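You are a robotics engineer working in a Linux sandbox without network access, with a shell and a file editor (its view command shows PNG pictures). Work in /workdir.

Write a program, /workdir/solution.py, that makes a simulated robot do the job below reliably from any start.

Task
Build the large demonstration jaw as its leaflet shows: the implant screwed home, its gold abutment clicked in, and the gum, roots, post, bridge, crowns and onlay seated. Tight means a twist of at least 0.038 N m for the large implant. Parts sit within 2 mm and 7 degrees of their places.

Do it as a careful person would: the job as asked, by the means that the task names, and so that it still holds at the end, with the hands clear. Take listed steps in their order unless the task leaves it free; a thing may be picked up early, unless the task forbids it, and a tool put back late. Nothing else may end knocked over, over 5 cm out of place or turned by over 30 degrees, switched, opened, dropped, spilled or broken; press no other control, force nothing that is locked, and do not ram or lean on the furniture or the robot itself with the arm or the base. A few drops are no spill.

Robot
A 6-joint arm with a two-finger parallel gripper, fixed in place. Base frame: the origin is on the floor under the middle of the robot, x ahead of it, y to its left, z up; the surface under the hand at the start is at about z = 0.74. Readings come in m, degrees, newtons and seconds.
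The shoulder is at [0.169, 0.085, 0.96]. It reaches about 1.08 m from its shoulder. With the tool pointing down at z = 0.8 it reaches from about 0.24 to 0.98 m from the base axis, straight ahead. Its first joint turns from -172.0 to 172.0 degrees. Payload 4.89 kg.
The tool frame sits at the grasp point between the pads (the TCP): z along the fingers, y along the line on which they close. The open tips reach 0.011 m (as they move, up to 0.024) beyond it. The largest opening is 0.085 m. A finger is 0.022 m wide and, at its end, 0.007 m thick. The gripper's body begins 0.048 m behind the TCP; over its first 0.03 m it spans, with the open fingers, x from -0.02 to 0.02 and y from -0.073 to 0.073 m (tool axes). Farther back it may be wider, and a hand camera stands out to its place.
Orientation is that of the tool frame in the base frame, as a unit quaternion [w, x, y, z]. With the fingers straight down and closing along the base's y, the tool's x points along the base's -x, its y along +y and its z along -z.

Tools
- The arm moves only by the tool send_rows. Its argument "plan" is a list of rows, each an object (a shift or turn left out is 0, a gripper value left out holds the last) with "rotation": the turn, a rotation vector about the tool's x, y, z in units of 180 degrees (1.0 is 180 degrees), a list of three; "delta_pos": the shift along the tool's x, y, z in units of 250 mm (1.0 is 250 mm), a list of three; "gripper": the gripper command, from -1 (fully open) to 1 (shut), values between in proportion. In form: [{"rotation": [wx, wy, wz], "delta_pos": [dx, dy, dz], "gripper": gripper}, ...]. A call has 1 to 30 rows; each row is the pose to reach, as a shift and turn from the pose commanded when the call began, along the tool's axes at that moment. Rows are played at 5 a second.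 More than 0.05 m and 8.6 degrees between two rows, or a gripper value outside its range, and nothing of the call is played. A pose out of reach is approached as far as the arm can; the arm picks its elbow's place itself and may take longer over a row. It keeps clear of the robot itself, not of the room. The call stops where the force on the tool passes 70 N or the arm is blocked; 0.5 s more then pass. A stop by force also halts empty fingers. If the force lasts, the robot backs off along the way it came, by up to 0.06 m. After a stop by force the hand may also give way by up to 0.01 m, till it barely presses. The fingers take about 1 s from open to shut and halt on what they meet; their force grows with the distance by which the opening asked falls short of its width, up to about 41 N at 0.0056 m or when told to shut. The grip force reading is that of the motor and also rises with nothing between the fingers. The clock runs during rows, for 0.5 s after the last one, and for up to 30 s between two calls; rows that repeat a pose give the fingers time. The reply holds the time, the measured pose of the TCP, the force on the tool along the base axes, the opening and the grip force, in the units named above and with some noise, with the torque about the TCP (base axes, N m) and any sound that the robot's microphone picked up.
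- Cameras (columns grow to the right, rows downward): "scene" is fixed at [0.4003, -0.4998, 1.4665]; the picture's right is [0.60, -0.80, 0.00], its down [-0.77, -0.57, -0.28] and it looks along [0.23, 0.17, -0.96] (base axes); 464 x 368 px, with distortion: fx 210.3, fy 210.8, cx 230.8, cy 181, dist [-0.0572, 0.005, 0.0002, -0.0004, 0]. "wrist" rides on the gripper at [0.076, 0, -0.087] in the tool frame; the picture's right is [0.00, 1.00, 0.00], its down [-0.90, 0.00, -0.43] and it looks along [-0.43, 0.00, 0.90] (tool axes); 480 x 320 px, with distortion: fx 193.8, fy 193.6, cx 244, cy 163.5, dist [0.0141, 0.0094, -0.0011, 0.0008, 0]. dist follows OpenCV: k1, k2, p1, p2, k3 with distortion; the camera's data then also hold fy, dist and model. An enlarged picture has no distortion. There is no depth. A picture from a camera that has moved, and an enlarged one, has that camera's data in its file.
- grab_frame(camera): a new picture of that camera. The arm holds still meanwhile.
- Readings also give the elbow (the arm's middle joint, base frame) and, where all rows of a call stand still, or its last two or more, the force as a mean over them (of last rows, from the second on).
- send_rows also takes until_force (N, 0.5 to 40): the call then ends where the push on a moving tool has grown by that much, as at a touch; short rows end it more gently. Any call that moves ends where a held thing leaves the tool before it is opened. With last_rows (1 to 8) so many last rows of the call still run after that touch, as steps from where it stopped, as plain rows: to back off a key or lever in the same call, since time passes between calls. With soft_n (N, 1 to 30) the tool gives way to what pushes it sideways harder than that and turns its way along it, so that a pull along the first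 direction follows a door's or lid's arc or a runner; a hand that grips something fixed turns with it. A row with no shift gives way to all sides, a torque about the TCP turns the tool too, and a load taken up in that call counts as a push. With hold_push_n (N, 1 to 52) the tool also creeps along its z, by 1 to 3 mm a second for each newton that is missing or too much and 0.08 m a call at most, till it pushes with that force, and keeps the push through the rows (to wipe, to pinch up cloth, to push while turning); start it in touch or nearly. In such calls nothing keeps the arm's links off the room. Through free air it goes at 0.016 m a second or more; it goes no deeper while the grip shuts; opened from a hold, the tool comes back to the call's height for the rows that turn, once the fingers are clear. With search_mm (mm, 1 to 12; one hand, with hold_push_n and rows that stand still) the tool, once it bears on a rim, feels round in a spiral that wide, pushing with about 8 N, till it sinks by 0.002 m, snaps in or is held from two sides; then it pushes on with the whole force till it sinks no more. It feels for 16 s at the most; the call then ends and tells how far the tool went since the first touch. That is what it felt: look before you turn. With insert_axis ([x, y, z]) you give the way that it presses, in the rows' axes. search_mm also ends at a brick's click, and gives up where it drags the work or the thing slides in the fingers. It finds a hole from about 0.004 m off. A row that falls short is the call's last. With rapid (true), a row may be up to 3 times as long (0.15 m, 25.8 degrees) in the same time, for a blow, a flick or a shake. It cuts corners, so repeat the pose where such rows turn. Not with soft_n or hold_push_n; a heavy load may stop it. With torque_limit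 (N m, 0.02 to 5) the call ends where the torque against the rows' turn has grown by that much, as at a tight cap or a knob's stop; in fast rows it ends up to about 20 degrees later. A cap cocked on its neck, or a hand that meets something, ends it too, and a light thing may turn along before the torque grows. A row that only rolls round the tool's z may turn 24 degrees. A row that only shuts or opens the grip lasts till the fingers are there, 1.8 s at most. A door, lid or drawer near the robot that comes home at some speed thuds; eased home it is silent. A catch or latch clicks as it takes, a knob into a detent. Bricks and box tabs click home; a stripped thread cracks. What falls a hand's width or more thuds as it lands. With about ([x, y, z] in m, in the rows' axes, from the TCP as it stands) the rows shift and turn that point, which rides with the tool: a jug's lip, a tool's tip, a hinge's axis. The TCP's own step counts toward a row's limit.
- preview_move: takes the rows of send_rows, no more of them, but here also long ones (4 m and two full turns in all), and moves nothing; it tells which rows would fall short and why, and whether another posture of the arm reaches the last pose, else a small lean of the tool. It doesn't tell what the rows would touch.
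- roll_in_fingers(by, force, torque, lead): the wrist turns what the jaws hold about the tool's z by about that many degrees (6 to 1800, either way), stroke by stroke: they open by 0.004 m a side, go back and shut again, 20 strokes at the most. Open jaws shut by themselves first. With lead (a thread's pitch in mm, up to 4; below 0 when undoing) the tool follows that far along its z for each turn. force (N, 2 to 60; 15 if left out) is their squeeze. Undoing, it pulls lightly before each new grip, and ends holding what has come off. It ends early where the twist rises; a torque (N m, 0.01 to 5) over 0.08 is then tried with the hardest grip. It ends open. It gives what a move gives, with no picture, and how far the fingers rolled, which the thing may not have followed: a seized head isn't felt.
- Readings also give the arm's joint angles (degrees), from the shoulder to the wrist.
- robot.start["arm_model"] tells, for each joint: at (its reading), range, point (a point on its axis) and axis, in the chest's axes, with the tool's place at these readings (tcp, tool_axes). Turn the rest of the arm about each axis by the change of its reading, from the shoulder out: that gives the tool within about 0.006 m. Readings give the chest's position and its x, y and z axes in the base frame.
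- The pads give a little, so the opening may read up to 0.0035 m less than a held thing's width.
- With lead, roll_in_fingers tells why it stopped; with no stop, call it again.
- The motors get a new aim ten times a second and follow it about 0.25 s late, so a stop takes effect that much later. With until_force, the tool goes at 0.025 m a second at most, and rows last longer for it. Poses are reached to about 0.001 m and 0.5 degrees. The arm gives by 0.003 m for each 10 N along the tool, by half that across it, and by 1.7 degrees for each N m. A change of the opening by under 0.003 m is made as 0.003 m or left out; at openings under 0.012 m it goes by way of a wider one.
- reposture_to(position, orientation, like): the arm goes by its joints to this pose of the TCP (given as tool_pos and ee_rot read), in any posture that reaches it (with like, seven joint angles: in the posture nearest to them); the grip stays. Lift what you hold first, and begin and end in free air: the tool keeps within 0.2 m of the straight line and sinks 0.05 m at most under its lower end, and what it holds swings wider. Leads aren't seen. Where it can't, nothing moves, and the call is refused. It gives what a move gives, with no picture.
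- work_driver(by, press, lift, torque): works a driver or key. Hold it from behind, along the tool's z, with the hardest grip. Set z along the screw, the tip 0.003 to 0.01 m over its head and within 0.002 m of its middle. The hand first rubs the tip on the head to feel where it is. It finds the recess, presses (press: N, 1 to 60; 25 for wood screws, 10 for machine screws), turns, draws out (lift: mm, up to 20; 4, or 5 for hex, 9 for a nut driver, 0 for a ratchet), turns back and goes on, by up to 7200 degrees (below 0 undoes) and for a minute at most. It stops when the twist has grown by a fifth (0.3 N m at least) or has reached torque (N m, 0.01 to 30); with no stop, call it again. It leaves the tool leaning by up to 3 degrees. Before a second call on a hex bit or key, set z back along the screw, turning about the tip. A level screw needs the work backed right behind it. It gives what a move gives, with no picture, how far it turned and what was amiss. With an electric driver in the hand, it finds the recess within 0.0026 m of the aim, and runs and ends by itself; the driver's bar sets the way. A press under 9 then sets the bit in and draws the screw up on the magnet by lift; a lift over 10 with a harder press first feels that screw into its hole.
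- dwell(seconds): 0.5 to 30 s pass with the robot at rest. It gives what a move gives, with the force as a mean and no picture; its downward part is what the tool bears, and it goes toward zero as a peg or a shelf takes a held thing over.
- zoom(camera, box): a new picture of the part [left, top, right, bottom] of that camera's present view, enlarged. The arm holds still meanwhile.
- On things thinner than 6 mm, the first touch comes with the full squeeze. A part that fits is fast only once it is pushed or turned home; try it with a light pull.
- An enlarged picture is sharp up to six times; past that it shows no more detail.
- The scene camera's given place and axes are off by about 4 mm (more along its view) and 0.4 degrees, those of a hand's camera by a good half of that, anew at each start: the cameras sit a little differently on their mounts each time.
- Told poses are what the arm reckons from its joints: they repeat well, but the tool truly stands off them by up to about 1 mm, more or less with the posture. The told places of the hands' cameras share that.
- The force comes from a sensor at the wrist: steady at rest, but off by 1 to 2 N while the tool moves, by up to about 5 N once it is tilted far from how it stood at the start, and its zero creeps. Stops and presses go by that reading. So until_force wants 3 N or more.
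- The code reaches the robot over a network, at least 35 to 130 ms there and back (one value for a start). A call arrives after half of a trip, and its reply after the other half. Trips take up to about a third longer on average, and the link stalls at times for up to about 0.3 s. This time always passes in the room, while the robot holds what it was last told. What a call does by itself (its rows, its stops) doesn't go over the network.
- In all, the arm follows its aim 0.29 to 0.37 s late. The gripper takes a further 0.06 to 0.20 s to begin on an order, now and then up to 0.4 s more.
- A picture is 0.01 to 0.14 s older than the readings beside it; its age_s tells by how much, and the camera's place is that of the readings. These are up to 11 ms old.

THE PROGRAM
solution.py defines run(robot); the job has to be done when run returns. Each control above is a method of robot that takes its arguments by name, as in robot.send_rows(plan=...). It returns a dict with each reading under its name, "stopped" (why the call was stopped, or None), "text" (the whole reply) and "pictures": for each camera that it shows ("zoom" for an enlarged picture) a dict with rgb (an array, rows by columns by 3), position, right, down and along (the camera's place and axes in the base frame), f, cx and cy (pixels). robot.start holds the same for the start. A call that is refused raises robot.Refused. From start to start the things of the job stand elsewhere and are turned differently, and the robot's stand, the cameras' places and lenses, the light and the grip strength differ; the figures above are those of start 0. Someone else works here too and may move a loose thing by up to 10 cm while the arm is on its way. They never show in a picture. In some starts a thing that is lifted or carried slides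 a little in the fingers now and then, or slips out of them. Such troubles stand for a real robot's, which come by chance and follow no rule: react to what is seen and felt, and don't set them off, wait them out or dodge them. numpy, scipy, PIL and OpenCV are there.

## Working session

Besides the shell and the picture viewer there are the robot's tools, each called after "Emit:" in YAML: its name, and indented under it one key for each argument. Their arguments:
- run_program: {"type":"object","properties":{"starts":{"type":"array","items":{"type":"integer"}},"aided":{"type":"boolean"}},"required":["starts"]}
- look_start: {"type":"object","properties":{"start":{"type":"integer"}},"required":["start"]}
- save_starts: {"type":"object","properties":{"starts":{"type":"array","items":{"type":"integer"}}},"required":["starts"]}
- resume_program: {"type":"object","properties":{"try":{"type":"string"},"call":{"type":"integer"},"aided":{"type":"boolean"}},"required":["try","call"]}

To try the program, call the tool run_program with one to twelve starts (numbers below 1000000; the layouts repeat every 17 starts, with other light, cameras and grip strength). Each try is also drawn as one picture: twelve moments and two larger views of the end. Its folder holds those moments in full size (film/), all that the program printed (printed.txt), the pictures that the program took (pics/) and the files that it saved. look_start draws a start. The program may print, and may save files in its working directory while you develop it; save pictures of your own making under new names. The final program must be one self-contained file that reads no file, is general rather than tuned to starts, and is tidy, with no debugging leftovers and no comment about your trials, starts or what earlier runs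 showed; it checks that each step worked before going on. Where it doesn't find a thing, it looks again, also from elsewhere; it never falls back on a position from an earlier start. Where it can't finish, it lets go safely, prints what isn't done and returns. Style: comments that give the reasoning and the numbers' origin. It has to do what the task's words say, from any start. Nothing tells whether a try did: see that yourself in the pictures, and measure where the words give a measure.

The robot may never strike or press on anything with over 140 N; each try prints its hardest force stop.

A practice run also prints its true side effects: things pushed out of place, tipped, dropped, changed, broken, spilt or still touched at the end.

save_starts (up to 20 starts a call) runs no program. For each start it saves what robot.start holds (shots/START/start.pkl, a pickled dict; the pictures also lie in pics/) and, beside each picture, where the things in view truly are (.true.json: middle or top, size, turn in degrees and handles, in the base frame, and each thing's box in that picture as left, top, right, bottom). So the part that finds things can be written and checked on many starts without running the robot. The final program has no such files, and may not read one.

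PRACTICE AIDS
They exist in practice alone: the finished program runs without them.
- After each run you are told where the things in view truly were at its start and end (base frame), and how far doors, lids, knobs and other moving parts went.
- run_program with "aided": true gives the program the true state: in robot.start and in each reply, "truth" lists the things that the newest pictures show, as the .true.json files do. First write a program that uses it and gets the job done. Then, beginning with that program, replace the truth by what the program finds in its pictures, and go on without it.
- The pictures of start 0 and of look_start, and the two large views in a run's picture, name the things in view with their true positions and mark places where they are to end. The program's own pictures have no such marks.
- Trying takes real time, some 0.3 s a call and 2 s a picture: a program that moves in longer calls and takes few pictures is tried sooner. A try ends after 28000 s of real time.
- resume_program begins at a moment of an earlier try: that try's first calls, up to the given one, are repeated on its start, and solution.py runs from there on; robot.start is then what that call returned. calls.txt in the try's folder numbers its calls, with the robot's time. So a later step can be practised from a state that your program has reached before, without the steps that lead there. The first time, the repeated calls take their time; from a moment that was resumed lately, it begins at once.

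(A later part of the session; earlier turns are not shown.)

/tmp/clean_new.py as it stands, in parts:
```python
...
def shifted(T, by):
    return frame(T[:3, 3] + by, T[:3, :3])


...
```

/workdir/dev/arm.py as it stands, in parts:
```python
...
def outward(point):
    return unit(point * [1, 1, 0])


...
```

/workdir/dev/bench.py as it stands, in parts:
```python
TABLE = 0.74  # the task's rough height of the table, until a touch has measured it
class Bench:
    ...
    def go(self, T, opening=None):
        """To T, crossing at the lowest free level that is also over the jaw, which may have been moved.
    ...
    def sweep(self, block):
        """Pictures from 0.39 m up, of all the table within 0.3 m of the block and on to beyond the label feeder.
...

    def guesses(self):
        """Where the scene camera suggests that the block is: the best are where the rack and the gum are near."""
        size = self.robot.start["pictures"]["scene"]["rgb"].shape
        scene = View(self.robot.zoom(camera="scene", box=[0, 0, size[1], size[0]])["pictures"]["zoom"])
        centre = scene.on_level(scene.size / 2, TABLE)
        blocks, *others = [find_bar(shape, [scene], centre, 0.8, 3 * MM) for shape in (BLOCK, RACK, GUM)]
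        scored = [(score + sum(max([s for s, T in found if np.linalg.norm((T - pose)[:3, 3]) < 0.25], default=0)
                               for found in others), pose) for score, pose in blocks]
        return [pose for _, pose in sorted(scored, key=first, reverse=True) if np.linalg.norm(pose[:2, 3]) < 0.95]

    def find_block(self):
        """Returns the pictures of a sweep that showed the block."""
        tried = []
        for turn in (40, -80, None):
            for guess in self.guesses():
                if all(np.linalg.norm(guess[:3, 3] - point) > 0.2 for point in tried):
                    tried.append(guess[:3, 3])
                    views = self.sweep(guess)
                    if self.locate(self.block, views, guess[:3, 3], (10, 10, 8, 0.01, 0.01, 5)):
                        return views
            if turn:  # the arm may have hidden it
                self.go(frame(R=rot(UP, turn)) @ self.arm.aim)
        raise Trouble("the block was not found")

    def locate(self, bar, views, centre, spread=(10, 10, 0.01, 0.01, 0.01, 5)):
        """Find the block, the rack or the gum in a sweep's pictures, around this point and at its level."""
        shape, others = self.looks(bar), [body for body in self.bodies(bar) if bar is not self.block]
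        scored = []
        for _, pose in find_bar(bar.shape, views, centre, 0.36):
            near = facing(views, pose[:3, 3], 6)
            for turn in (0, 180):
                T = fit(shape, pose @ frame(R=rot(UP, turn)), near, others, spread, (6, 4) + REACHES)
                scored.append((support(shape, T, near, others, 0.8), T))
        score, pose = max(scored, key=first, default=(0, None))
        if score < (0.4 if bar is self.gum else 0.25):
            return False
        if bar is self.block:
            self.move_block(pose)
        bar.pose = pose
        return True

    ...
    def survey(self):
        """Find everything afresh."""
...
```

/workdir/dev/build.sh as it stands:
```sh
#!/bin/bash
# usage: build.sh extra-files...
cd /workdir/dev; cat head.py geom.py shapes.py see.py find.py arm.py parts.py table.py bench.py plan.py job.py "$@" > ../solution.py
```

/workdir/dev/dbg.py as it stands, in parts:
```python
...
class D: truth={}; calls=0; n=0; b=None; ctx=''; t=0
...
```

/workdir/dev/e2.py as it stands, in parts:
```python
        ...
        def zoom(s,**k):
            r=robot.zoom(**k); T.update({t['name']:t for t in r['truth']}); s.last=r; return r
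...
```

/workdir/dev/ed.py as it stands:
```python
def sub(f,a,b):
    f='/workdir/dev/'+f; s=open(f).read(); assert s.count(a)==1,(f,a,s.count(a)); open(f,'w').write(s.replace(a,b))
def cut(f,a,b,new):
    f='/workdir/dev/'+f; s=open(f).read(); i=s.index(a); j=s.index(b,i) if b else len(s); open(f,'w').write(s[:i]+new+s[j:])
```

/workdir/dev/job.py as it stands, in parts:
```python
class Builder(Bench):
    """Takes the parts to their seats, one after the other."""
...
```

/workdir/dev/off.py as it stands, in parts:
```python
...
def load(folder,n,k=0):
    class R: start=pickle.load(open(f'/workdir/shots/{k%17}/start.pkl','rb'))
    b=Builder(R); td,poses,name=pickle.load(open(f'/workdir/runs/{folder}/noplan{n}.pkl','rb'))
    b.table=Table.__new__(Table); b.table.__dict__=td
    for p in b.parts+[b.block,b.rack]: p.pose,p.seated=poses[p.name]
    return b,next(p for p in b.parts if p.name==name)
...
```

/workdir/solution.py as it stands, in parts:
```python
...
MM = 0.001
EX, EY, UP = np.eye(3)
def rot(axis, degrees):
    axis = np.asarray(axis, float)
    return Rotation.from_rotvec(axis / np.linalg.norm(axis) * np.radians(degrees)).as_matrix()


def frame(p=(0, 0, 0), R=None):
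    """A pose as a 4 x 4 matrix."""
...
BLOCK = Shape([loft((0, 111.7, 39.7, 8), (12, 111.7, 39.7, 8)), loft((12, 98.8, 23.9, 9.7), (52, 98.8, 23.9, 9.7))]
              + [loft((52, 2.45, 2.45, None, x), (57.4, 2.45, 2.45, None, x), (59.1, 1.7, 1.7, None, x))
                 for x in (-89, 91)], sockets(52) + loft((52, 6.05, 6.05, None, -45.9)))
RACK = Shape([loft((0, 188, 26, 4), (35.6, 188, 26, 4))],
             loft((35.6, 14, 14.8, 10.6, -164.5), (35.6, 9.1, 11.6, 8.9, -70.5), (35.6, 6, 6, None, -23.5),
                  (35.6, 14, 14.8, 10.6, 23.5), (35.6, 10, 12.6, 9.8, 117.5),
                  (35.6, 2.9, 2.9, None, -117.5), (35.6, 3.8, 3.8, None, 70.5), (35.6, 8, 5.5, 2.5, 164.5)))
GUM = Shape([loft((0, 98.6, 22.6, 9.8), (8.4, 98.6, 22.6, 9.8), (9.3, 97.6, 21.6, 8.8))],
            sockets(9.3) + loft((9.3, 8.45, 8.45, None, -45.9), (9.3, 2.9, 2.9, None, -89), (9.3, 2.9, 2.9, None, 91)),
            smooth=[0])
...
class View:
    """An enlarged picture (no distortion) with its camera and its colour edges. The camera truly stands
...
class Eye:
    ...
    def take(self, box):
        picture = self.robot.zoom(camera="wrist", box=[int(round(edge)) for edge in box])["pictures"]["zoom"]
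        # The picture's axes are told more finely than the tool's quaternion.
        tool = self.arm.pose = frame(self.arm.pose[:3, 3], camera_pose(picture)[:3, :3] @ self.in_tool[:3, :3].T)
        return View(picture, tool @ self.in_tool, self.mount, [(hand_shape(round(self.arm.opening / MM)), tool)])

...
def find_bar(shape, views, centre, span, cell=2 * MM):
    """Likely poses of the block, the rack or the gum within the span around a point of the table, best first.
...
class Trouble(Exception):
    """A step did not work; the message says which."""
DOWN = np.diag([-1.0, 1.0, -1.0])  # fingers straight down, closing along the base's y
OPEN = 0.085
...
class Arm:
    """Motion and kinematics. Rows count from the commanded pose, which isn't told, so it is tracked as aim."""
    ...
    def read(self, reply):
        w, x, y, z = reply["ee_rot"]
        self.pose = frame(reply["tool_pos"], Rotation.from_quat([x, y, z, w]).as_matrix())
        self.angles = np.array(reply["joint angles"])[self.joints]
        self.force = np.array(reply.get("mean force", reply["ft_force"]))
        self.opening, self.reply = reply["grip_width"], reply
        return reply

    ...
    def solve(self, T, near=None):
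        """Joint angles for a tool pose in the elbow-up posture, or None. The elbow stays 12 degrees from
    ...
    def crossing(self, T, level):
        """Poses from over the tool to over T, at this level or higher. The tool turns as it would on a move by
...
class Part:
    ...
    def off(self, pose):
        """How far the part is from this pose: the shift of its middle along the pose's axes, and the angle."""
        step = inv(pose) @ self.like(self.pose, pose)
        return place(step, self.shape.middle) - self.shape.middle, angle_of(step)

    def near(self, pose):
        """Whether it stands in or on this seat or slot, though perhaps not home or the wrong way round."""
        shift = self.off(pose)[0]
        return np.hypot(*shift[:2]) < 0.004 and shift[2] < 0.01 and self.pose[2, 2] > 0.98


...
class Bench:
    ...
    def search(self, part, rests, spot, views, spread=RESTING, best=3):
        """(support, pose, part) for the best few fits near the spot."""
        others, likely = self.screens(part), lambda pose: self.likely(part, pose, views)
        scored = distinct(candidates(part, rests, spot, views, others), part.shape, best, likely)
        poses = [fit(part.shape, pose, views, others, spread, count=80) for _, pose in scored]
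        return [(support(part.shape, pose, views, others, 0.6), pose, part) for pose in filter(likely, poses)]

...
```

```bash
cd /workdir/dev; python - <<'E'
exec(open('/workdir/dev/ed.py').read())
cut('bench.py','    def guesses(self):','    def locate(self','''    def guesses(self):
        """Where within the arm's reach (0.95 m) either camera suggests that the block is. The best guesses are those
        with the rack and the gum near."""
        height, width = self.robot.start["pictures"]["scene"]["rgb"].shape[:2]
        scene, scored = View(self.robot.zoom(camera="scene", box=[0, 0, width, height])["pictures"]["zoom"]), []
        for view in (scene, self.eye.take([0, 0, *self.eye.whole.size])):
            blocks, *others = [find_bar(shape, [view], UP * TABLE, 0.95, 3 * MM) for shape in (BLOCK, RACK, GUM)]
            scored += [(score + sum(max([s for s, T in found if np.linalg.norm((T - pose)[:3, 3]) < 0.25], default=0)
                                    for found in others), pose) for score, pose in blocks]
        return [pose for _, pose in sorted(scored, key=first, reverse=True) if np.linalg.norm(pose[:2, 3]) < 0.95]

    def find_block(self):
        """Returns the pictures of a sweep around the block. If the arm hides it, it is looked for again with the hand
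        to the right, to the left and ahead."""
        tried = []
        for bearing in (None, -55, 55, 0):
            if bearing is not None:
                self.go(frame(R=rot(UP, bearing)) @ frame([0.55, 0, TABLE + 0.35], DOWN), OPEN)
            for guess in self.guesses():
                if all(np.linalg.norm(guess[:3, 3] - point) > 0.2 for point in tried):
                    tried.append(guess[:3, 3])
                    views = self.sweep(guess)
                    if self.locate(self.block, views, guess[:3, 3], (10, 10, 8, 0.01, 0.01, 5)):
                        # From afar, the rack beside it can pass for the block.
                        centred = np.linalg.norm((self.block.pose - guess)[:2, 3]) < 0.05
                        return views if centred else self.sweep(self.block.pose)
        raise Trouble("the block was not found")

''')
E
./build.sh; awk 'length>120' ../solution.py; cat > /tmp/t.py <<'E'
exec(open('/workdir/dev/off.py').read())
for k in (0,2,96,1045):
    class R: start=pickle.load(open(f'/workdir/shots/{k}/start.pkl','rb'))
    a=Arm(R)
    for b in (-55,55,0):
        T=frame(R=rot(UP,b))@frame([.55,0,TABLE+.35],DOWN); q=a.solve(T); C=a.crossing(T,TABLE+.3)
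        print(k,b,q,len(C),sum(a.solve(c) is None for c in C),'%.2f'%min(np.linalg.norm(c[:2,3]-a.pivots[0,:2]) for c in C)); a.aim,a.angles=T,q
E
python /tmp/t.py; cat ../runs/038_start92/printed.txt; cd ../runs/038_start92; awk '{t=$2; if($1>330){if($4=="zoom") printf "z "; else printf "%s:%s%.1f ",$1,substr($4,1,1),t-p}; p=t}' calls.txt | fold -w 220
```

```text
0 -55 [-75.46   1.59  96.15  97.74  90.01 -20.46] 8 0 0.39
0 55 [45.45  1.57 96.17 97.74 90.01 -9.56] 24 0 0.26
0 0 [-15.9   -2.35 100.07  97.73  90.01 -15.9 ] 14 0 0.43
2 -55 [-75.45   1.6   96.14  97.75  90.01 -20.45] 19 0 0.37
2 55 [45.44  1.57 96.17 97.75 90.01 -9.57] 24 0 0.26
2 0 [-15.89  -2.33 100.05  97.74  90.   -15.9 ] 14 0 0.43
96 -55 [-75.44   1.6   96.15  97.76  90.   -20.43] 7 0 0.49
96 55 [45.44  1.6  96.16 97.76 90.   -9.56] 24 0 0.26
96 0 [-15.88  -2.31 100.05  97.74  90.   -15.88] 14 0 0.43
1045 -55 [-75.47   1.58  96.16  97.74  90.   -20.47] 13 0 0.43
1045 55 [45.45  1.57 96.16 97.74 90.   -9.54] 24 0 0.26
1045 0 [-15.9   -2.36 100.07  97.72  90.   -15.89] 14 0 0.43
pointed crown: it did not go in
The jaw is built.
z 332:s2.0 z 334:s1.6 335:s7.2 z 337:s1.4 338:s4.2 339:s1.8 340:s4.0 341:s1.1 342:s1.8 z z 345:s1.7 346:s3.5 z 348:s1.9 349:s1.2 350:s1.6 z 352:s1.6 z 354:s1.6 z 356:s3.9 z 358:s2.5 z 360:s2.5 z 362:s1.7 363:s6.5 z 365:s
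1.7 366:s3.9 367:s1.8 368:s3.9 369:s1.2 370:s3.4 z 372:s2.5 373:s4.1 374:s1.8 375:s1.4 376:s1.2 377:s2.4 z 379:s2.0 z 381:s2.4 z 383:s1.5 384:s2.2 z 386:s1.5 387:s3.9 388:s1.8 389:s4.0 390:s1.1 391:s4.1 z z 394:s1.5 395:
s2.5 396:s1.1 397:s1.3 398:s1.4 399:s0.9 400:s1.2 401:s1.4 402:s1.4 403:s1.3 404:s1.4 405:s1.3 406:s1.4 407:s0.9 408:s1.2 409:s1.4 410:s1.2 411:s1.3 412:s1.3 413:s1.0 414:s1.2 415:s1.3 416:s1.2 417:s1.3 418:s1.3 419:s1.0
 420:s1.2 421:s1.3 422:s1.1 423:s1.2 424:s1.3 425:s1.3 426:s1.0 427:s1.2 428:s1.2 429:s1.2 430:s1.2 431:s1.2 432:s1.3 433:s1.4 434:s0.9 435:s1.4 436:s1.2 437:s1.1 438:s1.2 439:s1.4 440:s1.3 441:s1.0 442:s2.2 443:s1.1 444
:s1.6 z z 447:s2.4 448:s1.8 449:s1.1 450:s1.2 451:s1.2 452:s1.2 453:s1.1 454:s1.4 455:s1.1 456:s1.2 457:s1.3 458:s1.2 459:s1.3 460:s0.9 461:s1.2 462:s1.3 463:s1.1 464:s1.2 465:s1.2 466:s1.0 467:s1.2 468:s1.2 469:s1.2 470
:s1.2 471:s1.2 472:s1.0 473:s1.2 474:s1.3 475:s1.1 476:s1.2 477:s1.3 478:s1.0 479:s1.2 480:s1.4 481:s1.1 482:s1.2 483:s1.2 484:s1.0 485:s1.3 486:s1.4 487:s1.4 488:s1.1 489:s1.2 490:s1.2 491:s1.0 492:s2.2 493:s1.2 494:s1.
6 z z 497:s1.6 498:s1.7 499:s1.4 500:s1.2 501:s1.2 502:s1.2 503:s1.0 504:s1.2 505:s1.1 506:s1.1 507:s1.6 508:s1.2 509:s1.0 510:s1.1 511:s1.6 512:s1.1 513:s1.2 514:s1.3 515:s1.0 516:s1.1 517:s1.3 518:s1.1 519:s1.3 520:s1.
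3 521:s0.9 522:s1.2 523:s1.3 524:s1.2 525:s1.2 526:s1.5 527:s0.9 528:s1.2 529:s1.3 530:s1.2 531:s1.2 532:s1.2 533:s1.0 534:s1.4 535:s1.5 536:s1.1 537:s1.2 538:s1.1 539:s1.3 540:s1.3 541:s1.0 542:s2.2 543:s1.2 544:s2.2 54
5:s1.2 546:s1.2 547:s1.8 548:s1.2 549:s1.2 550:s3.4 z z 553:s2.2 z z 556:s2.2 z z 559:s2.2 z z 562:s2.0 z z 565:s2.3 z z 568:s2.2 z z 571:s2.2 z z 574:s2.0 z z 577:s2.2 z z 580:s2.2 z z 583:s2.1 z z 586:s16.1 z 588:s1.6 
z 590:s1.6 z z 593:s6.4 z 595:s1.3 596:s2.9 597:s1.8 598:s2.6 599:s1.2 600:s1.6 z z 603:s1.6 604:s2.8 z 606:s1.8 607:s1.2 608:s1.4 z 610:s1.6 z 612:s1.6 z 614:s3.8 z 616:s2.0 z 618:s2.2 z 620:s1.6 621:s2.4 z 623:s1.4 624
:s4.0 625:s1.9 626:s4.2 627:s1.2 628:s4.4 z z 631:s1.6 632:s3.4 z 634:s1.9 635:s1.3 636:s2.0 z 638:s1.6 z 640:s1.6 z 642:s3.7 z 644:s2.0 z 646:s2.0 z 648:s1.5 649:s2.7 z 651:s1.2 652:s2.8 653:s2.0 654:s3.4 655:s1.1 656:s
2.5 z z 659:s1.5 660:s2.7 z 662:s1.8 663:s1.2 664:s1.4 z 666:s1.6 z 668:s1.6 z 670:s1.8 z 672:s1.6 z 674:s1.7 z 676:s1.7 z 678:s1.6 z 680:s1.6 z 682:s2.3 z 684:s1.6 z 686:s1.6 z 688:s1.7 689:s1.6 
```

```bash
cd /workdir/runs/038_start92; python - <<'E'
import glob,cv2,numpy as np,json
calls=[l.split() for l in open('calls.txt')]
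Z=[int(c[0]) for c in calls if c[3]=='zoom']
F=sorted(glob.glob('pics/*zoom.png')); print(len(Z),len(F))
m=dict(zip(Z,F)); ims=[]
for c in (378,385,392,393,446,496,587,594,601,602,605,609):
    im=cv2.imread(m[c]); im=np.uint8(np.clip(im*1.25,0,255)); im=cv2.resize(im,(400,267)); cv2.putText(im,str(c),(5,20),0,.7,(0,255,255),2); ims.append(im)
cv2.imwrite('/workdir/m1.png',np.vstack([np.hstack(ims[r:r+4]) for r in (0,4,8)]))
E
```

```text
211 211
```

View /workdir/m1.png

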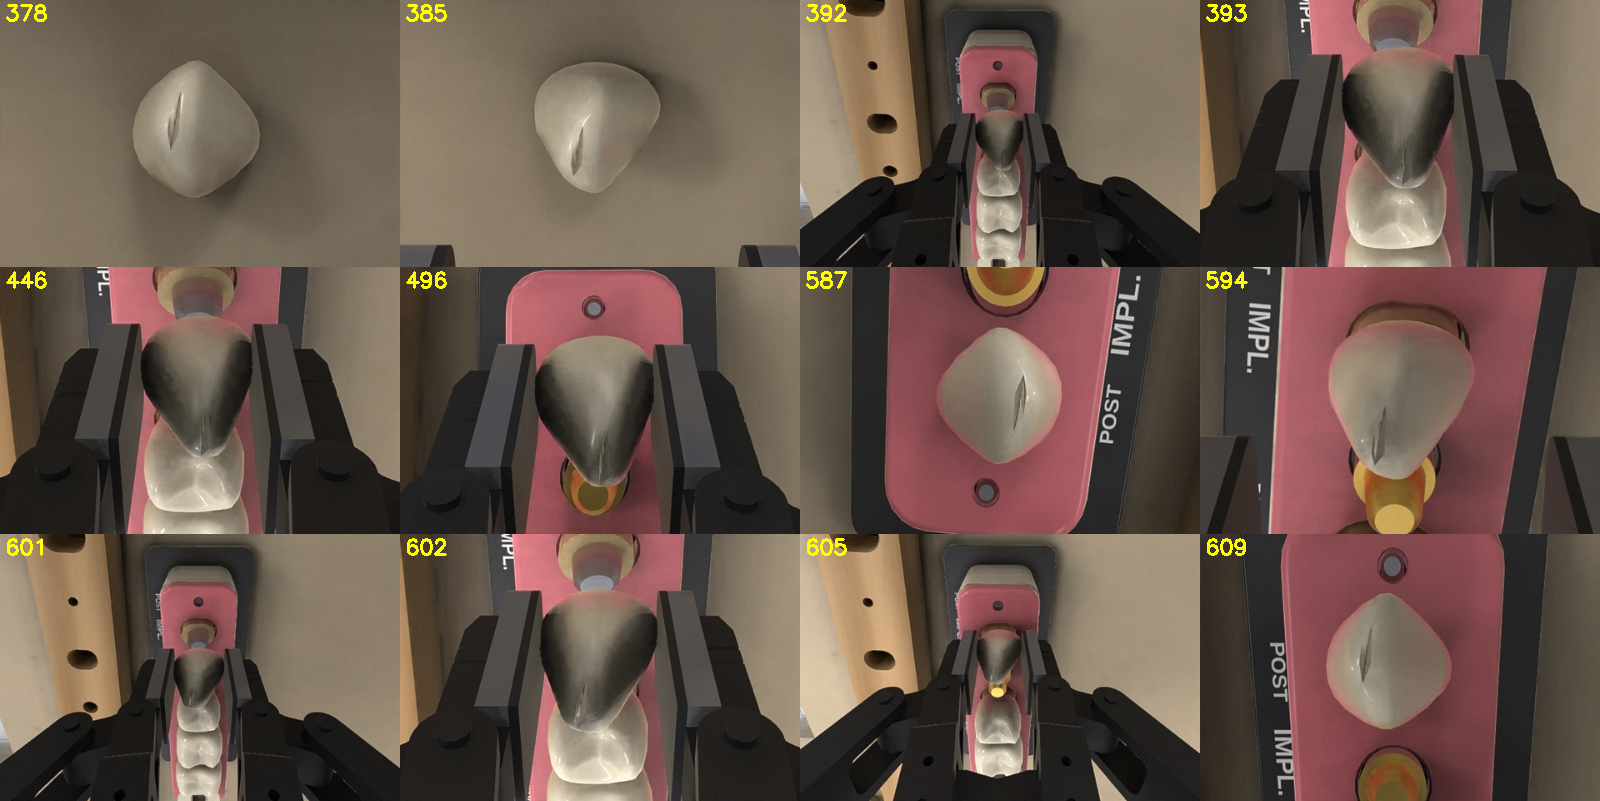

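```bash
cd /workdir/dev; cp ../solution.py /tmp/clean_039.py; ./build.sh dbg.py
```

```text
(no output)
```

Emit:
run_program:
  starts: [96,1012,1080,1116,1021,1008]
  aided: true

```text
start 96: the program ran to its end; ended at 1071 s after 558 calls; force stops 0; side effects: none; picture: runs/043_start96/film.png
truly, at the start (base frame, m): demonstration jaw block middle [0.597, -0.416, 0.769], turned -91.0 degrees; gum strip middle [0.697, -0.395, 0.745], turned -87.0 degrees; hollow canine root middle [0.734, -0.421, 0.751], turned 167.0 degrees; premolar root middle [0.413, -0.481, 0.769], turned -177.0 degrees; molar root middle [0.598, -0.192, 0.769], turned 91.0 degrees; drilled molar middle [0.594, -0.244, 0.769], turned 57.0 degrees; core post middle [0.51, -0.232, 0.776], turned -90.0 degrees; molar onlay middle [0.512, -0.514, 0.779], turned -90.0 degrees; large bridge middle [0.668, -0.209, 0.753], turned -84.0 degrees; large pointed crown middle [0.764, -0.437, 0.756], turned 134.0 degrees; large implant crown middle [0.425, -0.307, 0.753], turned 30.0 degrees; large implant middle [0.445, -0.538, 0.747], turned -161.0 degrees; implant abutment middle [0.511, -0.42, 0.779], turned -90.0 degrees; root rack middle [0.511, -0.35, 0.758], turned -90.0 degrees; address label middle [0.672, -0.045, 0.815], turned -90.0 degrees; blue mailer right inner wall middle [0.53, 0.013, 0.741], turned to 0.0 degrees (shut 90.0, open 0.0)
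truly, at the end (base frame, m): demonstration jaw block middle [0.596, -0.415, 0.769], turned -91.0 degrees; gum strip middle [0.596, -0.415, 0.797], turned -91.0 degrees; hollow canine root middle [0.597, -0.345, 0.784], turned -91.0 degrees; molar onlay middle [0.594, -0.484, 0.823], turned -93.0 degrees; large bridge middle [0.596, -0.425, 0.82], turned -91.0 degrees; large pointed crown middle [0.598, -0.345, 0.822], turned -92.0 degrees; large implant crown middle [0.597, -0.369, 0.821], turned -91.0 degrees; large implant middle [0.597, -0.369, 0.786], turned 123.0 degrees; root rack middle [0.511, -0.35, 0.758], turned -90.0 degrees; address label middle [0.672, -0.045, 0.815], turned -90.0 degrees; label feeder middle [0.706, -0.045, 0.777], turned -90.0 degrees; demonstration jaw leaflet middle [0.914, -0.352, 0.873], turned -95.0 degrees; blue mailer right inner wall middle [0.53, 0.013, 0.741], turned to 0.0 degrees (shut 90.0, open 0.0); blue mailer right wall top middle [0.53, 0.045, 0.741], turned to 0.0 degrees (shut 90.0, open 0.0)
truly, parts that move: blue mailer right inner wall turns from 90 (shut) to 0 (open) degrees: 0 at the start, 0 to 0 on the way, 0 at the end; blue mailer right wall top turns from 90 (shut) to 0 (open) degrees: 0 at the start, 0 to 0 on the way, 0 at the end; blue mailer right back ear turns from 90 (shut) to 0 (open) degrees: 0 at the start, 0 to 0 on the way, 0 at the end; blue mailer right lid wing turns from 90 (shut) to 0 (open) degrees: 0 at the start, 0 to 0 on the way, 0 at the end; blue mailer right front ear turns from 90 (shut) to 0 (open) degrees: -0 at the start, -0 to -0 on the way, -0 at the end; blue mailer right outer wall turns from 90 (shut) to 0 (open) degrees: -0 at the start, -0 to -0 on the way, -0 at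 the end

start 1012: the program ran to its end; ended at 967 s after 512 calls; force stops 0; side effects: none; picture: runs/043_start1012/film.png
truly, at the start (base frame, m): demonstration jaw block middle [0.673, -0.387, 0.769], turned -84.0 degrees; gum strip middle [0.793, -0.359, 0.745], turned -89.0 degrees; hollow canine root middle [0.688, -0.068, 0.763], turned 10.0 degrees; premolar root middle [0.749, -0.569, 0.769], turned -50.0 degrees; molar root middle [0.511, -0.337, 0.769], turned 167.0 degrees; drilled molar middle [0.517, -0.137, 0.769], turned 143.0 degrees; core post middle [0.57, -0.258, 0.776], turned -90.0 degrees; molar onlay middle [0.57, -0.539, 0.779], turned -90.0 degrees; large bridge middle [0.663, -0.216, 0.753], turned -159.0 degrees; large pointed crown middle [0.847, -0.507, 0.756], turned -15.0 degrees; large implant crown middle [0.801, -0.539, 0.753], turned 162.0 degrees; large implant middle [0.761, -0.162, 0.747], turned 141.0 degrees; root rack middle [0.57, -0.375, 0.758], turned -90.0 degrees
truly, at the end (base frame, m): demonstration jaw block middle [0.672, -0.387, 0.769], turned -84.0 degrees; gum strip middle [0.672, -0.388, 0.797], turned -84.0 degrees; molar onlay middle [0.68, -0.455, 0.823], turned -85.0 degrees; large bridge middle [0.673, -0.397, 0.82], turned -83.0 degrees; large pointed crown middle [0.664, -0.317, 0.822], turned -83.0 degrees; large implant crown middle [0.668, -0.341, 0.821], turned -85.0 degrees; large implant middle [0.668, -0.341, 0.786], turned 100.0 degrees; root rack middle [0.57, -0.375, 0.758], turned -90.0 degrees; address label middle [0.772, -0.045, 0.815], turned -90.0 degrees; label feeder middle [0.806, -0.045, 0.777], turned -90.0 degrees; blue mailer right inner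 wall middle [0.63, 0.013, 0.741], turned to 0.0 degrees (shut 90.0, open 0.0); demonstration jaw leaflet middle [0.99, -0.352, 0.873], turned -94.0 degrees; blue mailer right wall top middle [0.63, 0.045, 0.741], turned to 0.0 degrees (shut 90.0, open 0.0)
truly, parts that move: blue mailer right front ear turns from 90 (shut) to 0 (open) degrees: -0 at the start, -0 to -0 on the way, -0 at the end; blue mailer right inner wall turns from 90 (shut) to 0 (open) degrees: 0 at the start, 0 to 0 on the way, 0 at the end; blue mailer right wall top turns from 90 (shut) to 0 (open) degrees: 0 at the start, 0 to 0 on the way, 0 at the end; blue mailer right outer wall turns from 90 (shut) to 0 (open) degrees: -0 at the start, -0 to -0 on the way, -0 at the end; blue mailer right lid wing turns from 90 (shut) to 0 (open) degrees: 0 at the start, 0 to 0 on the way, 0 at the end; blue mailer right back ear turns from 90 (shut) to 0 (open) degrees: 0 at the start, 0 to 0 on the way, 0 at the end; blue mailer front wall turns from 90 (shut) to 0 (open) degrees: 0 at the start, 0 to 0 on the way, 0 at the end; blue mailer lid turns from 90 (shut) to 0 (open) degrees: -0 at the start, -0 to -0 on the way, -0 at the end

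start 1080: the program ran to its end; ended at 1114 s after 482 calls; force stops 0; side effects: none; picture: runs/043_start1080/film.png
truly, at the start (base frame, m): demonstration jaw block middle [0.673, -0.387, 0.769], turned -84.0 degrees; gum strip middle [0.793, -0.359, 0.745], turned -89.0 degrees; hollow canine root middle [0.688, -0.068, 0.763], turned 10.0 degrees; premolar root middle [0.749, -0.569, 0.769], turned -50.0 degrees; molar root middle [0.511, -0.337, 0.769], turned 167.0 degrees; drilled molar middle [0.517, -0.137, 0.769], turned 143.0 degrees; molar onlay middle [0.57, -0.539, 0.779], turned -90.0 degrees; large bridge middle [0.663, -0.216, 0.753], turned -159.0 degrees; large implant middle [0.761, -0.162, 0.747], turned 141.0 degrees; implant abutment middle [0.57, -0.446, 0.779], turned -90.0 degrees
truly, at the end (base frame, m): demonstration jaw block middle [0.673, -0.387, 0.769], turned -84.0 degrees; gum strip middle [0.673, -0.387, 0.797], turned -84.0 degrees; molar onlay middle [0.679, -0.455, 0.823], turned -85.0 degrees; large bridge middle [0.674, -0.397, 0.82], turned -84.0 degrees; large pointed crown middle [0.665, -0.317, 0.822], turned -83.0 degrees; large implant crown middle [0.668, -0.341, 0.821], turned -85.0 degrees; large implant middle [0.668, -0.341, 0.786], turned 99.0 degrees; root rack middle [0.57, -0.375, 0.758], turned -90.0 degrees; address label middle [0.772, -0.045, 0.815], turned -90.0 degrees; label feeder middle [0.806, -0.045, 0.777], turned -90.0 degrees; blue mailer right inner wall middle [0.63, 0.013, 0.741], turned to 0.0 degrees (shut 90.0, open 0.0); demonstration jaw leaflet middle [0.99, -0.352, 0.873], turned -94.0 degrees; blue mailer right wall top middle [0.63, 0.045, 0.741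], turned to 0.0 degrees (shut 90.0, open 0.0)
truly, parts that move: blue mailer right front ear turns from 90 (shut) to 0 (open) degrees: -0 at the start, -0 to -0 on the way, -0 at the end; blue mailer right wall top turns from 90 (shut) to 0 (open) degrees: 0 at the start, 0 to 0 on the way, 0 at the end; blue mailer right outer wall turns from 90 (shut) to 0 (open) degrees: -0 at the start, -0 to -0 on the way, -0 at the end; blue mailer right inner wall turns from 90 (shut) to 0 (open) degrees: 0 at the start, 0 to 0 on the way, 0 at the end; blue mailer front wall turns from 90 (shut) to 0 (open) degrees: 0 at the start, 0 to 0 on the way, 0 at the end; blue mailer right back ear turns from 90 (shut) to 0 (open) degrees: 0 at the start, 0 to 0 on the way, 0 at the end; blue mailer right lid wing turns from 90 (shut) to 0 (open) degrees: 0 at the start, 0 to 0 on the way, 0 at the end; blue mailer lid turns from 90 (shut) to 0 (open) degrees: -0 at the start, -0 to -0 on the way, -0 at the end

start 1116: the program ran to its end; ended at 1184 s after 609 calls; force stops 0; side effects: none; picture: runs/043_start1116/film.png
truly, at the start (base frame, m): demonstration jaw block middle [0.597, -0.416, 0.769], turned -91.0 degrees; gum strip middle [0.697, -0.395, 0.745], turned -87.0 degrees; hollow canine root middle [0.734, -0.421, 0.751], turned 167.0 degrees; premolar root middle [0.413, -0.481, 0.769], turned -177.0 degrees; molar root middle [0.598, -0.192, 0.769], turned 91.0 degrees; drilled molar middle [0.594, -0.244, 0.769], turned 57.0 degrees; core post middle [0.51, -0.232, 0.776], turned -90.0 degrees; molar onlay middle [0.512, -0.514, 0.779], turned -90.0 degrees; large bridge middle [0.668, -0.209, 0.753], turned -84.0 degrees;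 large pointed crown middle [0.764, -0.437, 0.756], turned 134.0 degrees; large implant crown middle [0.425, -0.307, 0.753], turned 30.0 degrees; large implant middle [0.445, -0.538, 0.747], turned -161.0 degrees; implant abutment middle [0.511, -0.42, 0.779], turned -90.0 degrees; root rack middle [0.511, -0.35, 0.758], turned -90.0 degrees
truly, at the end (base frame, m): demonstration jaw block middle [0.597, -0.415, 0.769], turned -91.0 degrees; gum strip middle [0.597, -0.415, 0.797], turned -91.0 degrees; hollow canine root middle [0.599, -0.344, 0.784], turned -91.0 degrees; molar onlay middle [0.595, -0.483, 0.823], turned -93.0 degrees; large bridge middle [0.596, -0.424, 0.82], turned -91.0 degrees; large pointed crown middle [0.599, -0.344, 0.822], turned -92.0 degrees; large implant crown middle [0.598, -0.368, 0.821], turned -92.0 degrees; large implant middle [0.598, -0.368, 0.786], turned 120.0 degrees; root rack middle [0.511, -0.35, 0.758], turned -90.0 degrees; address label middle [0.672, -0.045, 0.815], turned -90.0 degrees; label feeder middle [0.706, -0.045, 0.777], turned -90.0 degrees; demonstration jaw leaflet middle [0.914, -0.352, 0.873], turned -95.0 degrees; blue mailer right inner wall middle [0.53, 0.013, 0.741], turned to 0.0 degrees (shut 90.0, open 0.0); blue mailer right wall top middle [0.53, 0.045, 0.741], turned to 0.0 degrees (shut 90.0, open 0.0)
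truly, parts that move: blue mailer right inner wall turns from 90 (shut) to 0 (open) degrees: 0 at the start, 0 to 0 on the way, 0 at the end; blue mailer right wall top turns from 90 (shut) to 0 (open) degrees: 0 at the start, 0 to 0 on the way, 0 at the end; blue mailer right back ear turns from 90 (shut) to 0 (open) degrees: 0 at the start, 0 to 0 on the way, 0 at the end; blue mailer right lid wing turns from 90 (shut) to 0 (open) degrees: 0 at the start, 0 to 0 on the way, 0 at the end; blue mailer right front ear turns from 90 (shut) to 0 (open) degrees: -0 at the start, -0 to -0 on the way, -0 at the end; blue mailer right outer wall turns from 90 (shut) to 0 (open) degrees: -0 at the start, -0 to -0 on the way, -0 at the end

start 1021: the program ran to its end; ended at 801 s after 439 calls; force stops 0; side effects: none; picture: runs/043_start1021/film.png
truly, at the start (base frame, m): demonstration jaw block middle [0.622, -0.375, 0.769], turned -86.0 degrees; gum strip middle [0.728, -0.429, 0.745], turned -91.0 degrees; hollow canine root middle [0.498, -0.189, 0.763], turned 23.0 degrees; premolar root middle [0.457, -0.476, 0.769], turned -151.0 degrees; molar root middle [0.461, -0.275, 0.769], turned 153.0 degrees; drilled molar middle [0.748, -0.189, 0.769], turned 82.0 degrees; core post middle [0.52, -0.308, 0.776], turned -90.0 degrees; molar onlay middle [0.52, -0.589, 0.779], turned -90.0 degrees; large bridge middle [0.578, -0.156, 0.753], turned -67.0 degrees; large pointed crown middle [0.457, -0.393, 0.756], turned -59.0 degrees; large implant crown middle [0.635, -0.59, 0.753], turned 47.0 degrees; large implant middle [0.76, -0.275, 0.747], turned 92.0 degrees; implant abutment middle [0.52, -0.496, 0.779], turned -90.0 degrees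; root rack middle [0.52, -0.425, 0.758], turned -90.0 degrees; blue mailer right inner wall middle [0.58, -0.037, 0.741], turned to 0.0 degrees (shut 90.0, open 0.0)
truly, at the end (base frame, m): demonstration jaw block middle [0.622, -0.375, 0.769], turned -85.0 degrees; gum strip middle [0.622, -0.376, 0.797], turned -85.0 degrees; hollow canine root middle [0.616, -0.306, 0.784], turned 95.0 degrees; drilled molar middle [0.627, -0.443, 0.79], turned -87.0 degrees; molar onlay middle [0.627, -0.443, 0.823], turned -87.0 degrees; large bridge middle [0.622, -0.385, 0.82], turned -85.0 degrees; large pointed crown middle [0.616, -0.305, 0.822], turned -86.0 degrees; large implant crown middle [0.618, -0.329, 0.821], turned -85.0 degrees; large implant middle [0.618, -0.329, 0.786], turned 99.0 degrees; root rack middle [0.52, -0.425, 0.758], turned -90.0 degrees; address label middle [0.722, -0.095, 0.815], turned -90.0 degrees; label feeder middle [0.756, -0.095, 0.777], turned -90.0 degrees; blue mailer right inner wall middle [0.58, -0.037, 0.741], turned to 0.0 degrees (shut 90.0, open 0.0); blue mailer right wall top middle [0.58, -0.005, 0.741], turned to 0.0 degrees (shut 90.0, open 0.0); blue mailer right outer wall middle [0.58, 0.027, 0.741], turned to -0.0 degrees (shut 90.0, open 0.0); blue mailer right front ear middle [0.493, 0.034, 0.741], turned to -0.0 degrees (shut 90.0, open 0.0)
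truly, parts that move: blue mailer right inner wall turns from 90 (shut) to 0 (open) degrees: 0 at the start, 0 to 0 on the way, 0 at the end; blue mailer right front ear turns from 90 (shut) to 0 (open) degrees: -0 at the start, -0 to -0 on the way, -0 at the end; blue mailer front wall turns from 90 (shut) to 0 (open) degrees: 0 at the start, 0 to 0 on the way, 0 at the end; blue mailer right outer wall turns from 90 (shut) to 0 (open) degrees: -0 at the start, -0 to -0 on the way, -0 at the end; blue mailer right wall top turns from 90 (shut) to 0 (open) degrees: 0 at the start, 0 to 0 on the way, 0 at the end; blue mailer right back ear turns from 90 (shut) to 0 (open) degrees: 0 at the start, 0 to 0 on the way, 0 at the end; blue mailer right lid wing turns from 90 (shut) to 0 (open) degrees: 0 at the start, 0 to 0 on the way, 0 at the end; blue mailer lid turns from 90 (shut) to 0 (open) degrees: -0 at the start, -0 to -0 on the way, -0 at the end

start 1008: the program ran to its end; ended at 878 s after 459 calls; force stops 0; side effects: none; picture: runs/043_start1008/film.png
truly, at the start (base frame, m): demonstration jaw block middle [0.588, -0.41, 0.769], turned -95.0 degrees; gum strip middle [0.685, -0.425, 0.745], turned -90.0 degrees; hollow canine root middle [0.514, -0.438, 0.763], turned -88.0 degrees; premolar root middle [0.406, -0.212, 0.769], turned 175.0 degrees; molar root middle [0.454, -0.157, 0.769], turned 90.0 degrees; drilled molar middle [0.734, -0.506, 0.769], turned 126.0 degrees; core post middle [0.47, -0.308, 0.776], turned -90.0 degrees; molar onlay middle [0.47, -0.589, 0.779], turned -90.0 degrees; large bridge middle [0.694, -0.227, 0.753], turned -140.0 degrees; large pointed crown middle [0.624, -0.62, 0.756],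 turned -160.0 degrees; large implant crown middle [0.41, -0.581, 0.753], turned 171.0 degrees; large implant middle [0.385, -0.302, 0.747], turned -179.0 degrees; implant abutment middle [0.47, -0.496, 0.779], turned -90.0 degrees; blue mailer right inner wall middle [0.53, -0.037, 0.741], turned to 0.0 degrees (shut 90.0, open 0.0); address label middle [0.672, -0.095, 0.815], turned -90.0 degrees; blue mailer right wall top middle [0.53, -0.005, 0.741], turned to 0.0 degrees (shut 90.0, open 0.0)
truly, at the end (base frame, m): demonstration jaw block middle [0.588, -0.409, 0.769], turned -95.0 degrees; gum strip middle [0.588, -0.409, 0.797], turned -95.0 degrees; hollow canine root middle [0.594, -0.34, 0.784], turned 85.0 degrees; molar onlay middle [0.583, -0.478, 0.823], turned -97.0 degrees; large bridge middle [0.587, -0.419, 0.82], turned -94.0 degrees; large pointed crown middle [0.595, -0.339, 0.822], turned -94.0 degrees; large implant crown middle [0.592, -0.363, 0.821], turned -95.0 degrees; root rack middle [0.47, -0.425, 0.758], turned -90.0 degrees; label feeder middle [0.706, -0.095, 0.777], turned -90.0 degrees; blue mailer right inner wall middle [0.53, -0.037, 0.741], turned to 0.0 degrees (shut 90.0, open 0.0); blue mailer right wall top middle [0.53, -0.005, 0.741], turned to 0.0 degrees (shut 90.0, open 0.0); demonstration jaw leaflet middle [0.927, -0.348, 0.873], turned -101.0 degrees; blue mailer right outer wall middle [0.53, 0.027, 0.741], turned to -0.0 degrees (shut 90.0, open 0.0); blue mailer right front ear middle [0.443, 0.034, 0.741], turned to -0.0 degrees (shut 90.0, open 0.0)
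truly, parts that move: blue mailer right inner wall turns from 90 (shut) to 0 (open) degrees: 0 at the start, 0 to 0 on the way, 0 at the end; blue mailer right wall top turns from 90 (shut) to 0 (open) degrees: 0 at the start, 0 to 0 on the way, 0 at the end; blue mailer right outer wall turns from 90 (shut) to 0 (open) degrees: -0 at the start, -0 to -0 on the way, -0 at the end; blue mailer right front ear turns from 90 (shut) to 0 (open) degrees: -0 at the start, -0 to -0 on the way, -0 at the end; blue mailer right lid wing turns from 90 (shut) to 0 (open) degrees: 0 at the start, 0 to 0 on the way, 0 at the end
```

```bash
cd /workdir/dev; ./build.sh; cmp ../solution.py /tmp/clean_039.py && cp ../solution.py good_043.py.txt; for d in ../runs/043_*; do echo "-- $d"; grep -E "^survey|^[a-z ]+: |built|Stopped|Traceback|MOVED" $d/printed.txt | cut -c1-190; grep "^END" $d/printed.txt | python -c "
import sys,re,numpy as np
w=0;o=''
for l in sys.stdin:
    v=np.array(re.search(r'\[(.*)\]',l).group(1).split(),float); 
    if np.linalg.norm(v)>w: w=np.linalg.norm(v); o=l.strip()
print('worst',o)"; done; grep -h "until_force': 4} .* w 0.0" ../runs/043_*/replies.txt | cut -c1-110 | head -8
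```

```text
-- ../runs/043_start1008
survey 51 #1 mount [ 0.7 -1.8 -0.2] level 739.90 []
The jaw is built.
worst END drilled molar [ 0.3  1.3 -1.1] 0.0 0
-- ../runs/043_start1012
survey 51 #1 mount [0.9 0.6 1.3] level 739.90 []
gum: the arm was stopped on its way (stopped in row 3: the held thing left the tool; the commanded pose is now the measured one)
survey 159 #2 mount [0.9 0.6 1.3] level 739.90 []
The jaw is built.
worst END pointed crown [-0.5 -1.6 -1.3] 1.0 0
-- ../runs/043_start1021
survey 51 #1 mount [-0.8 -1.1 -0.6] level 740.30 []
The jaw is built.
worst END pointed crown [-0.3 -0.9 -1.3] -1.0 0
-- ../runs/043_start1080
survey 51 #1 mount [-0.5 -1.3 -0.9] level 740.00 []
   ## MOVED large pointed crown [-15.  49.   0.] tilt 0 call 340
   ## MOVED large pointed crown [-7. 20.  0.] tilt 0 call 341
pointed crown: the pointed crown is not where it was thought to be
   ## MOVED large pointed crown [-8. 26.  0.] tilt 0 call 342
survey 378 #2 mount [-0.5 -1.3 -0.9] level 740.00 []
The jaw is built.
worst END pointed crown [-0.5 -1.6 -1.3] 1.0 0
-- ../runs/043_start1116
survey 51 #1 mount [ 3.1 -0.4  0.7] level 739.90 []
pointed crown: it slipped out of the fingers
survey 483 #2 mount [ 3.1 -0.4  0.7] level 739.90 []
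The jaw is built.
worst END abutment [-1.1  0.2 -1.5] -1.0 0
-- ../runs/043_start96
survey 51 #1 mount [0.3 0.  1.1] level 739.70 []
   ## MOVED large implant crown [ 31. -81.   0.] tilt 0 call 441
implant crown: the fingers did not close on the implant crown
survey 481 #2 mount [0.3 0.  1.1] level 739.70 []
The jaw is built.
worst END premolar root [ 1.1  0.6 -1.1] -179.0 0
48 send_rows 30 {'until_force': 4} [ 588.5 -416.1  815.9] F [0.2, -0.4, 0.5] M [0.03, 0.01, 0.04] w 0.0 stoppe
49 send_rows 22 {'until_force': 4} [ 588.5 -416.1  815.9] F [0.5, -0.6, 0.4] M [0.07, 0.05, 0.03] w 0.0 stoppe
48 send_rows 30 {'until_force': 4} [ 673.6 -393.4  815.9] F [-0.3, -0.2, 1.2] M [0.0, -0.08, -0.01] w 0.0 stop
49 send_rows 21 {'until_force': 4} [ 673.5 -393.4  815.9] F [-0.1, -0.1, 1.0] M [-0.01, -0.02, -0.01] w 0.0 st
48 send_rows 30 {'until_force': 4} [ 622.7 -381.9  816.3] F [0.4, -1.3, 1.0] M [0.22, 0.08, 0.04] w 0.0 stoppe
49 send_rows 22 {'until_force': 4} [ 622.7 -382.   816.3] F [-0.2, -1.0, 1.3] M [0.21, 0.02, 0.04] w 0.0 stopp
48 send_rows 30 {'until_force': 4} [ 672.7 -392.7  816. ] F [0.4, -0.3, 0.6] M [0.0, 0.01, -0.01] w 0.0 stoppe
49 send_rows 23 {'until_force': 4} [ 672.7 -392.7  816. ] F [0.5, -0.2, 0.4] M [0.01, 0.04, -0.01] w 0.0 stopp
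```

```bash
cd /workdir/dev; cat > fb.py <<'E'


_guesses=Builder.guesses
def guesses(s):
    D.g=getattr(D,'g',0)+1; G=_guesses(s); print('guesses',D.g,[g[:2,3]*1000 for g in G[:2]],s.arm.pose[:3,3]*1000)
    if D.g<3+(s.robot.start['tool_pos'][1]>0): return []
    return [shifted(g,-0.12*outward(g[:3,3])+g[:3,0]*.08) for g in G]
Builder.guesses=guesses
Builder.build=lambda s:s.survey()
E
./build.sh dbg.py fb.py
```

```text
(no output)
```

Emit:
run_program:
  starts: [96,2]
  aided: true

```text
start 96: the program ran to its end; ended at 227 s after 95 calls; force stops 0; side effects: none; picture: runs/044_start96/film.png
truly, at the start (base frame, m): demonstration jaw block middle [0.597, -0.416, 0.769], turned -91.0 degrees; gum strip middle [0.697, -0.395, 0.745], turned -87.0 degrees; hollow canine root middle [0.734, -0.421, 0.751], turned 167.0 degrees; premolar root middle [0.413, -0.481, 0.769], turned -177.0 degrees; molar root middle [0.598, -0.192, 0.769], turned 91.0 degrees; drilled molar middle [0.594, -0.244, 0.769], turned 57.0 degrees; core post middle [0.51, -0.232, 0.776], turned -90.0 degrees; molar onlay middle [0.512, -0.514, 0.779], turned -90.0 degrees; large bridge middle [0.668, -0.209, 0.753], turned -84.0 degrees; large pointed crown middle [0.764, -0.437, 0.756], turned 134.0 degrees; large implant crown middle [0.425, -0.307, 0.753], turned 30.0 degrees; large implant middle [0.445, -0.538, 0.747], turned -161.0 degrees; implant abutment middle [0.511, -0.42, 0.779], turned -90.0 degrees; root rack middle [0.511, -0.35, 0.758], turned -90.0 degrees; address label middle [0.672, -0.045, 0.815], turned -90.0 degrees; blue mailer right inner wall middle [0.53, 0.013, 0.741], turned to 0.0 degrees (shut 90.0, open 0.0)
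truly, at the end (base frame, m): demonstration jaw block middle [0.597, -0.416, 0.769], turned -91.0 degrees; gum strip middle [0.697, -0.395, 0.745], turned -87.0 degrees; hollow canine root middle [0.734, -0.421, 0.751], turned 167.0 degrees; premolar root middle [0.413, -0.481, 0.769], turned -177.0 degrees; molar root middle [0.598, -0.192, 0.769], turned 91.0 degrees; drilled molar middle [0.594, -0.244, 0.769], turned 57.0 degrees; core post middle [0.51, -0.232, 0.776], turned -90.0 degrees; molar onlay middle [0.512, -0.514, 0.779], turned -90.0 degrees; large bridge middle [0.668, -0.209, 0.753], turned -84.0 degrees; large pointed crown middle [0.764, -0.437, 0.756], turned 134.0 degrees; large implant crown middle [0.425, -0.307, 0.753], turned 30.0 degrees; large implant middle [0.445, -0.538, 0.747], turned -161.0 degrees; implant abutment middle [0.511, -0.42, 0.779], turned -90.0 degrees; root rack middle [0.511, -0.35, 0.758], turned -90.0 degrees; demonstration jaw leaflet middle [0.914, -0.352, 0.873], turned -95.0 degrees; address label middle [0.672, -0.045, 0.815], turned -90.0 degrees
truly, parts that move: blue mailer right inner wall turns from 90 (shut) to 0 (open) degrees: 0 at the start, 0 to 0 on the way, 0 at the end; blue mailer left front ear turns from 90 (shut) to 0 (open) degrees: -0 at the start, -0 to -0 on the way, -0 at the end; blue mailer left inner wall turns from 90 (shut) to 0 (open) degrees: 0 at the start, 0 to 0 on the way, 0 at the end; blue mailer right front ear turns from 90 (shut) to 0 (open) degrees: -0 at the start, -0 to -0 on the way, -0 at the end; blue mailer right wall top turns from 90 (shut) to 0 (open) degrees: 0 at the start, 0 to 0 on the way, 0 at the end; blue mailer right lid wing turns from 90 (shut) to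 0 (open) degrees: 0 at the start, 0 to 0 on the way, 0 at the end; blue mailer right outer wall turns from 90 (shut) to 0 (open) degrees: -0 at the start, -0 to -0 on the way, -0 at the end; blue mailer right back ear turns from 90 (shut) to 0 (open) degrees: 0 at the start, 0 to 0 on the way, 0 at the end

start 2: the program ran to its end; ended at 265 s after 98 calls; force stops 0; side effects: none; picture: runs/044_start2/film.png
truly, at the start (base frame, m): demonstration jaw block middle [0.33, 0.675, 0.769], turned -49.0 degrees; gum strip middle [0.401, 0.764, 0.745], turned -42.0 degrees; hollow canine root middle [0.217, 0.771, 0.763], turned -131.0 degrees; premolar root middle [0.554, 0.69, 0.769], turned 92.0 degrees; molar root middle [0.254, 0.902, 0.769], turned -119.0 degrees; drilled molar middle [0.331, 0.896, 0.769], turned -163.0 degrees; molar onlay middle [0.36, 0.516, 0.779], turned -45.0 degrees; large bridge middle [0.089, 0.857, 0.753], turned 115.0 degrees; large pointed crown middle [0.206, 0.585, 0.756], turned -41.0 degrees; large implant crown middle [0.499, 0.781, 0.753], turned -17.0 degrees; large implant middle [0.438, 0.746, 0.753], turned 152.0 degrees
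truly, at the end (base frame, m): demonstration jaw block middle [0.33, 0.675, 0.769], turned -49.0 degrees; gum strip middle [0.401, 0.764, 0.745], turned -42.0 degrees; hollow canine root middle [0.217, 0.771, 0.763], turned -131.0 degrees; premolar root middle [0.554, 0.69, 0.769], turned 92.0 degrees; molar root middle [0.254, 0.902, 0.769], turned -119.0 degrees; drilled molar middle [0.331, 0.896, 0.769], turned -163.0 degrees; core post middle [0.161, 0.716, 0.776], turned -45.0 degrees; molar onlay middle [0.36, 0.516, 0.779], turned -45.0 degrees; large bridge middle [0.089, 0.857, 0.753], turned 115.0 degrees; large pointed crown middle [0.206, 0.585, 0.756], turned -41.0 degrees; large implant crown middle [0.499, 0.781, 0.753], turned -17.0 degrees; large implant middle [0.438, 0.746, 0.753], turned 152.0 degrees; implant abutment middle [0.294, 0.583, 0.779], turned -45.0 degrees; root rack middle [0.244, 0.633, 0.758], turned -45.0 degrees; demonstration jaw leaflet middle [0.494, 0.99, 0.873], turned -47.0 degrees
truly, parts that move: blue mailer right inner wall turns from 90 (shut) to 0 (open) degrees: 0 at the start, 0 to 0 on the way, 0 at the end; blue mailer right wall top turns from 90 (shut) to 0 (open) degrees: 0 at the start, 0 to 0 on the way, 0 at the end; blue mailer right outer wall turns from 90 (shut) to 0 (open) degrees: -0 at the start, -0 to -0 on the way, -0 at the end; blue mailer right back ear turns from 90 (shut) to 0 (open) degrees: 0 at the start, 0 to 0 on the way, 0 at the end; blue mailer right front ear turns from 90 (shut) to 0 (open) degrees: -0 at the start, -0 to -0 on the way, -0 at the end; blue mailer right lid wing turns from 90 (shut) to 0 (open) degrees: 0 at the start, 0 to 0 on the way, 0 at the end
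```

```bash
cd /workdir/dev; ./build.sh; cmp ../solution.py good_043.py.txt; for d in ../runs/044_*; do grep -v "^END\|^ *$" $d/printed.txt | cut -c1-250; done
```

```text
guesses 1 [array([328., 682.]), array([382., 754.])] [ 512.8  204.7 1053.2]
guesses 2 [array([328., 682.]), array([382., 754.])] [ 315.1 -450.5 1090.2]
guesses 3 [array([328., 682.]), array([328., 673.])] [ 316.1  450.2 1090.6]
guesses 4 [array([328., 682.]), array([382., 754.])] [ 550.7   -0.5 1089.6]
survey 96 #2 mount [-1.7 -1.  -1.3] level 739.40 []
The jaw is built.
guesses 1 [array([ 595., -419.]), array([ 502., -392.])] [ 468.6 -284.   998.6]
guesses 2 [array([ 592., -416.]), array([ 649., -398.])] [ 315.6 -450.4 1089.9]
guesses 3 [array([ 595., -419.]), array([ 679., -350.])] [ 315.8  451.  1089.6]
survey 93 #2 mount [0.4 0.4 1. ] level 739.80 []
The jaw is built.
```

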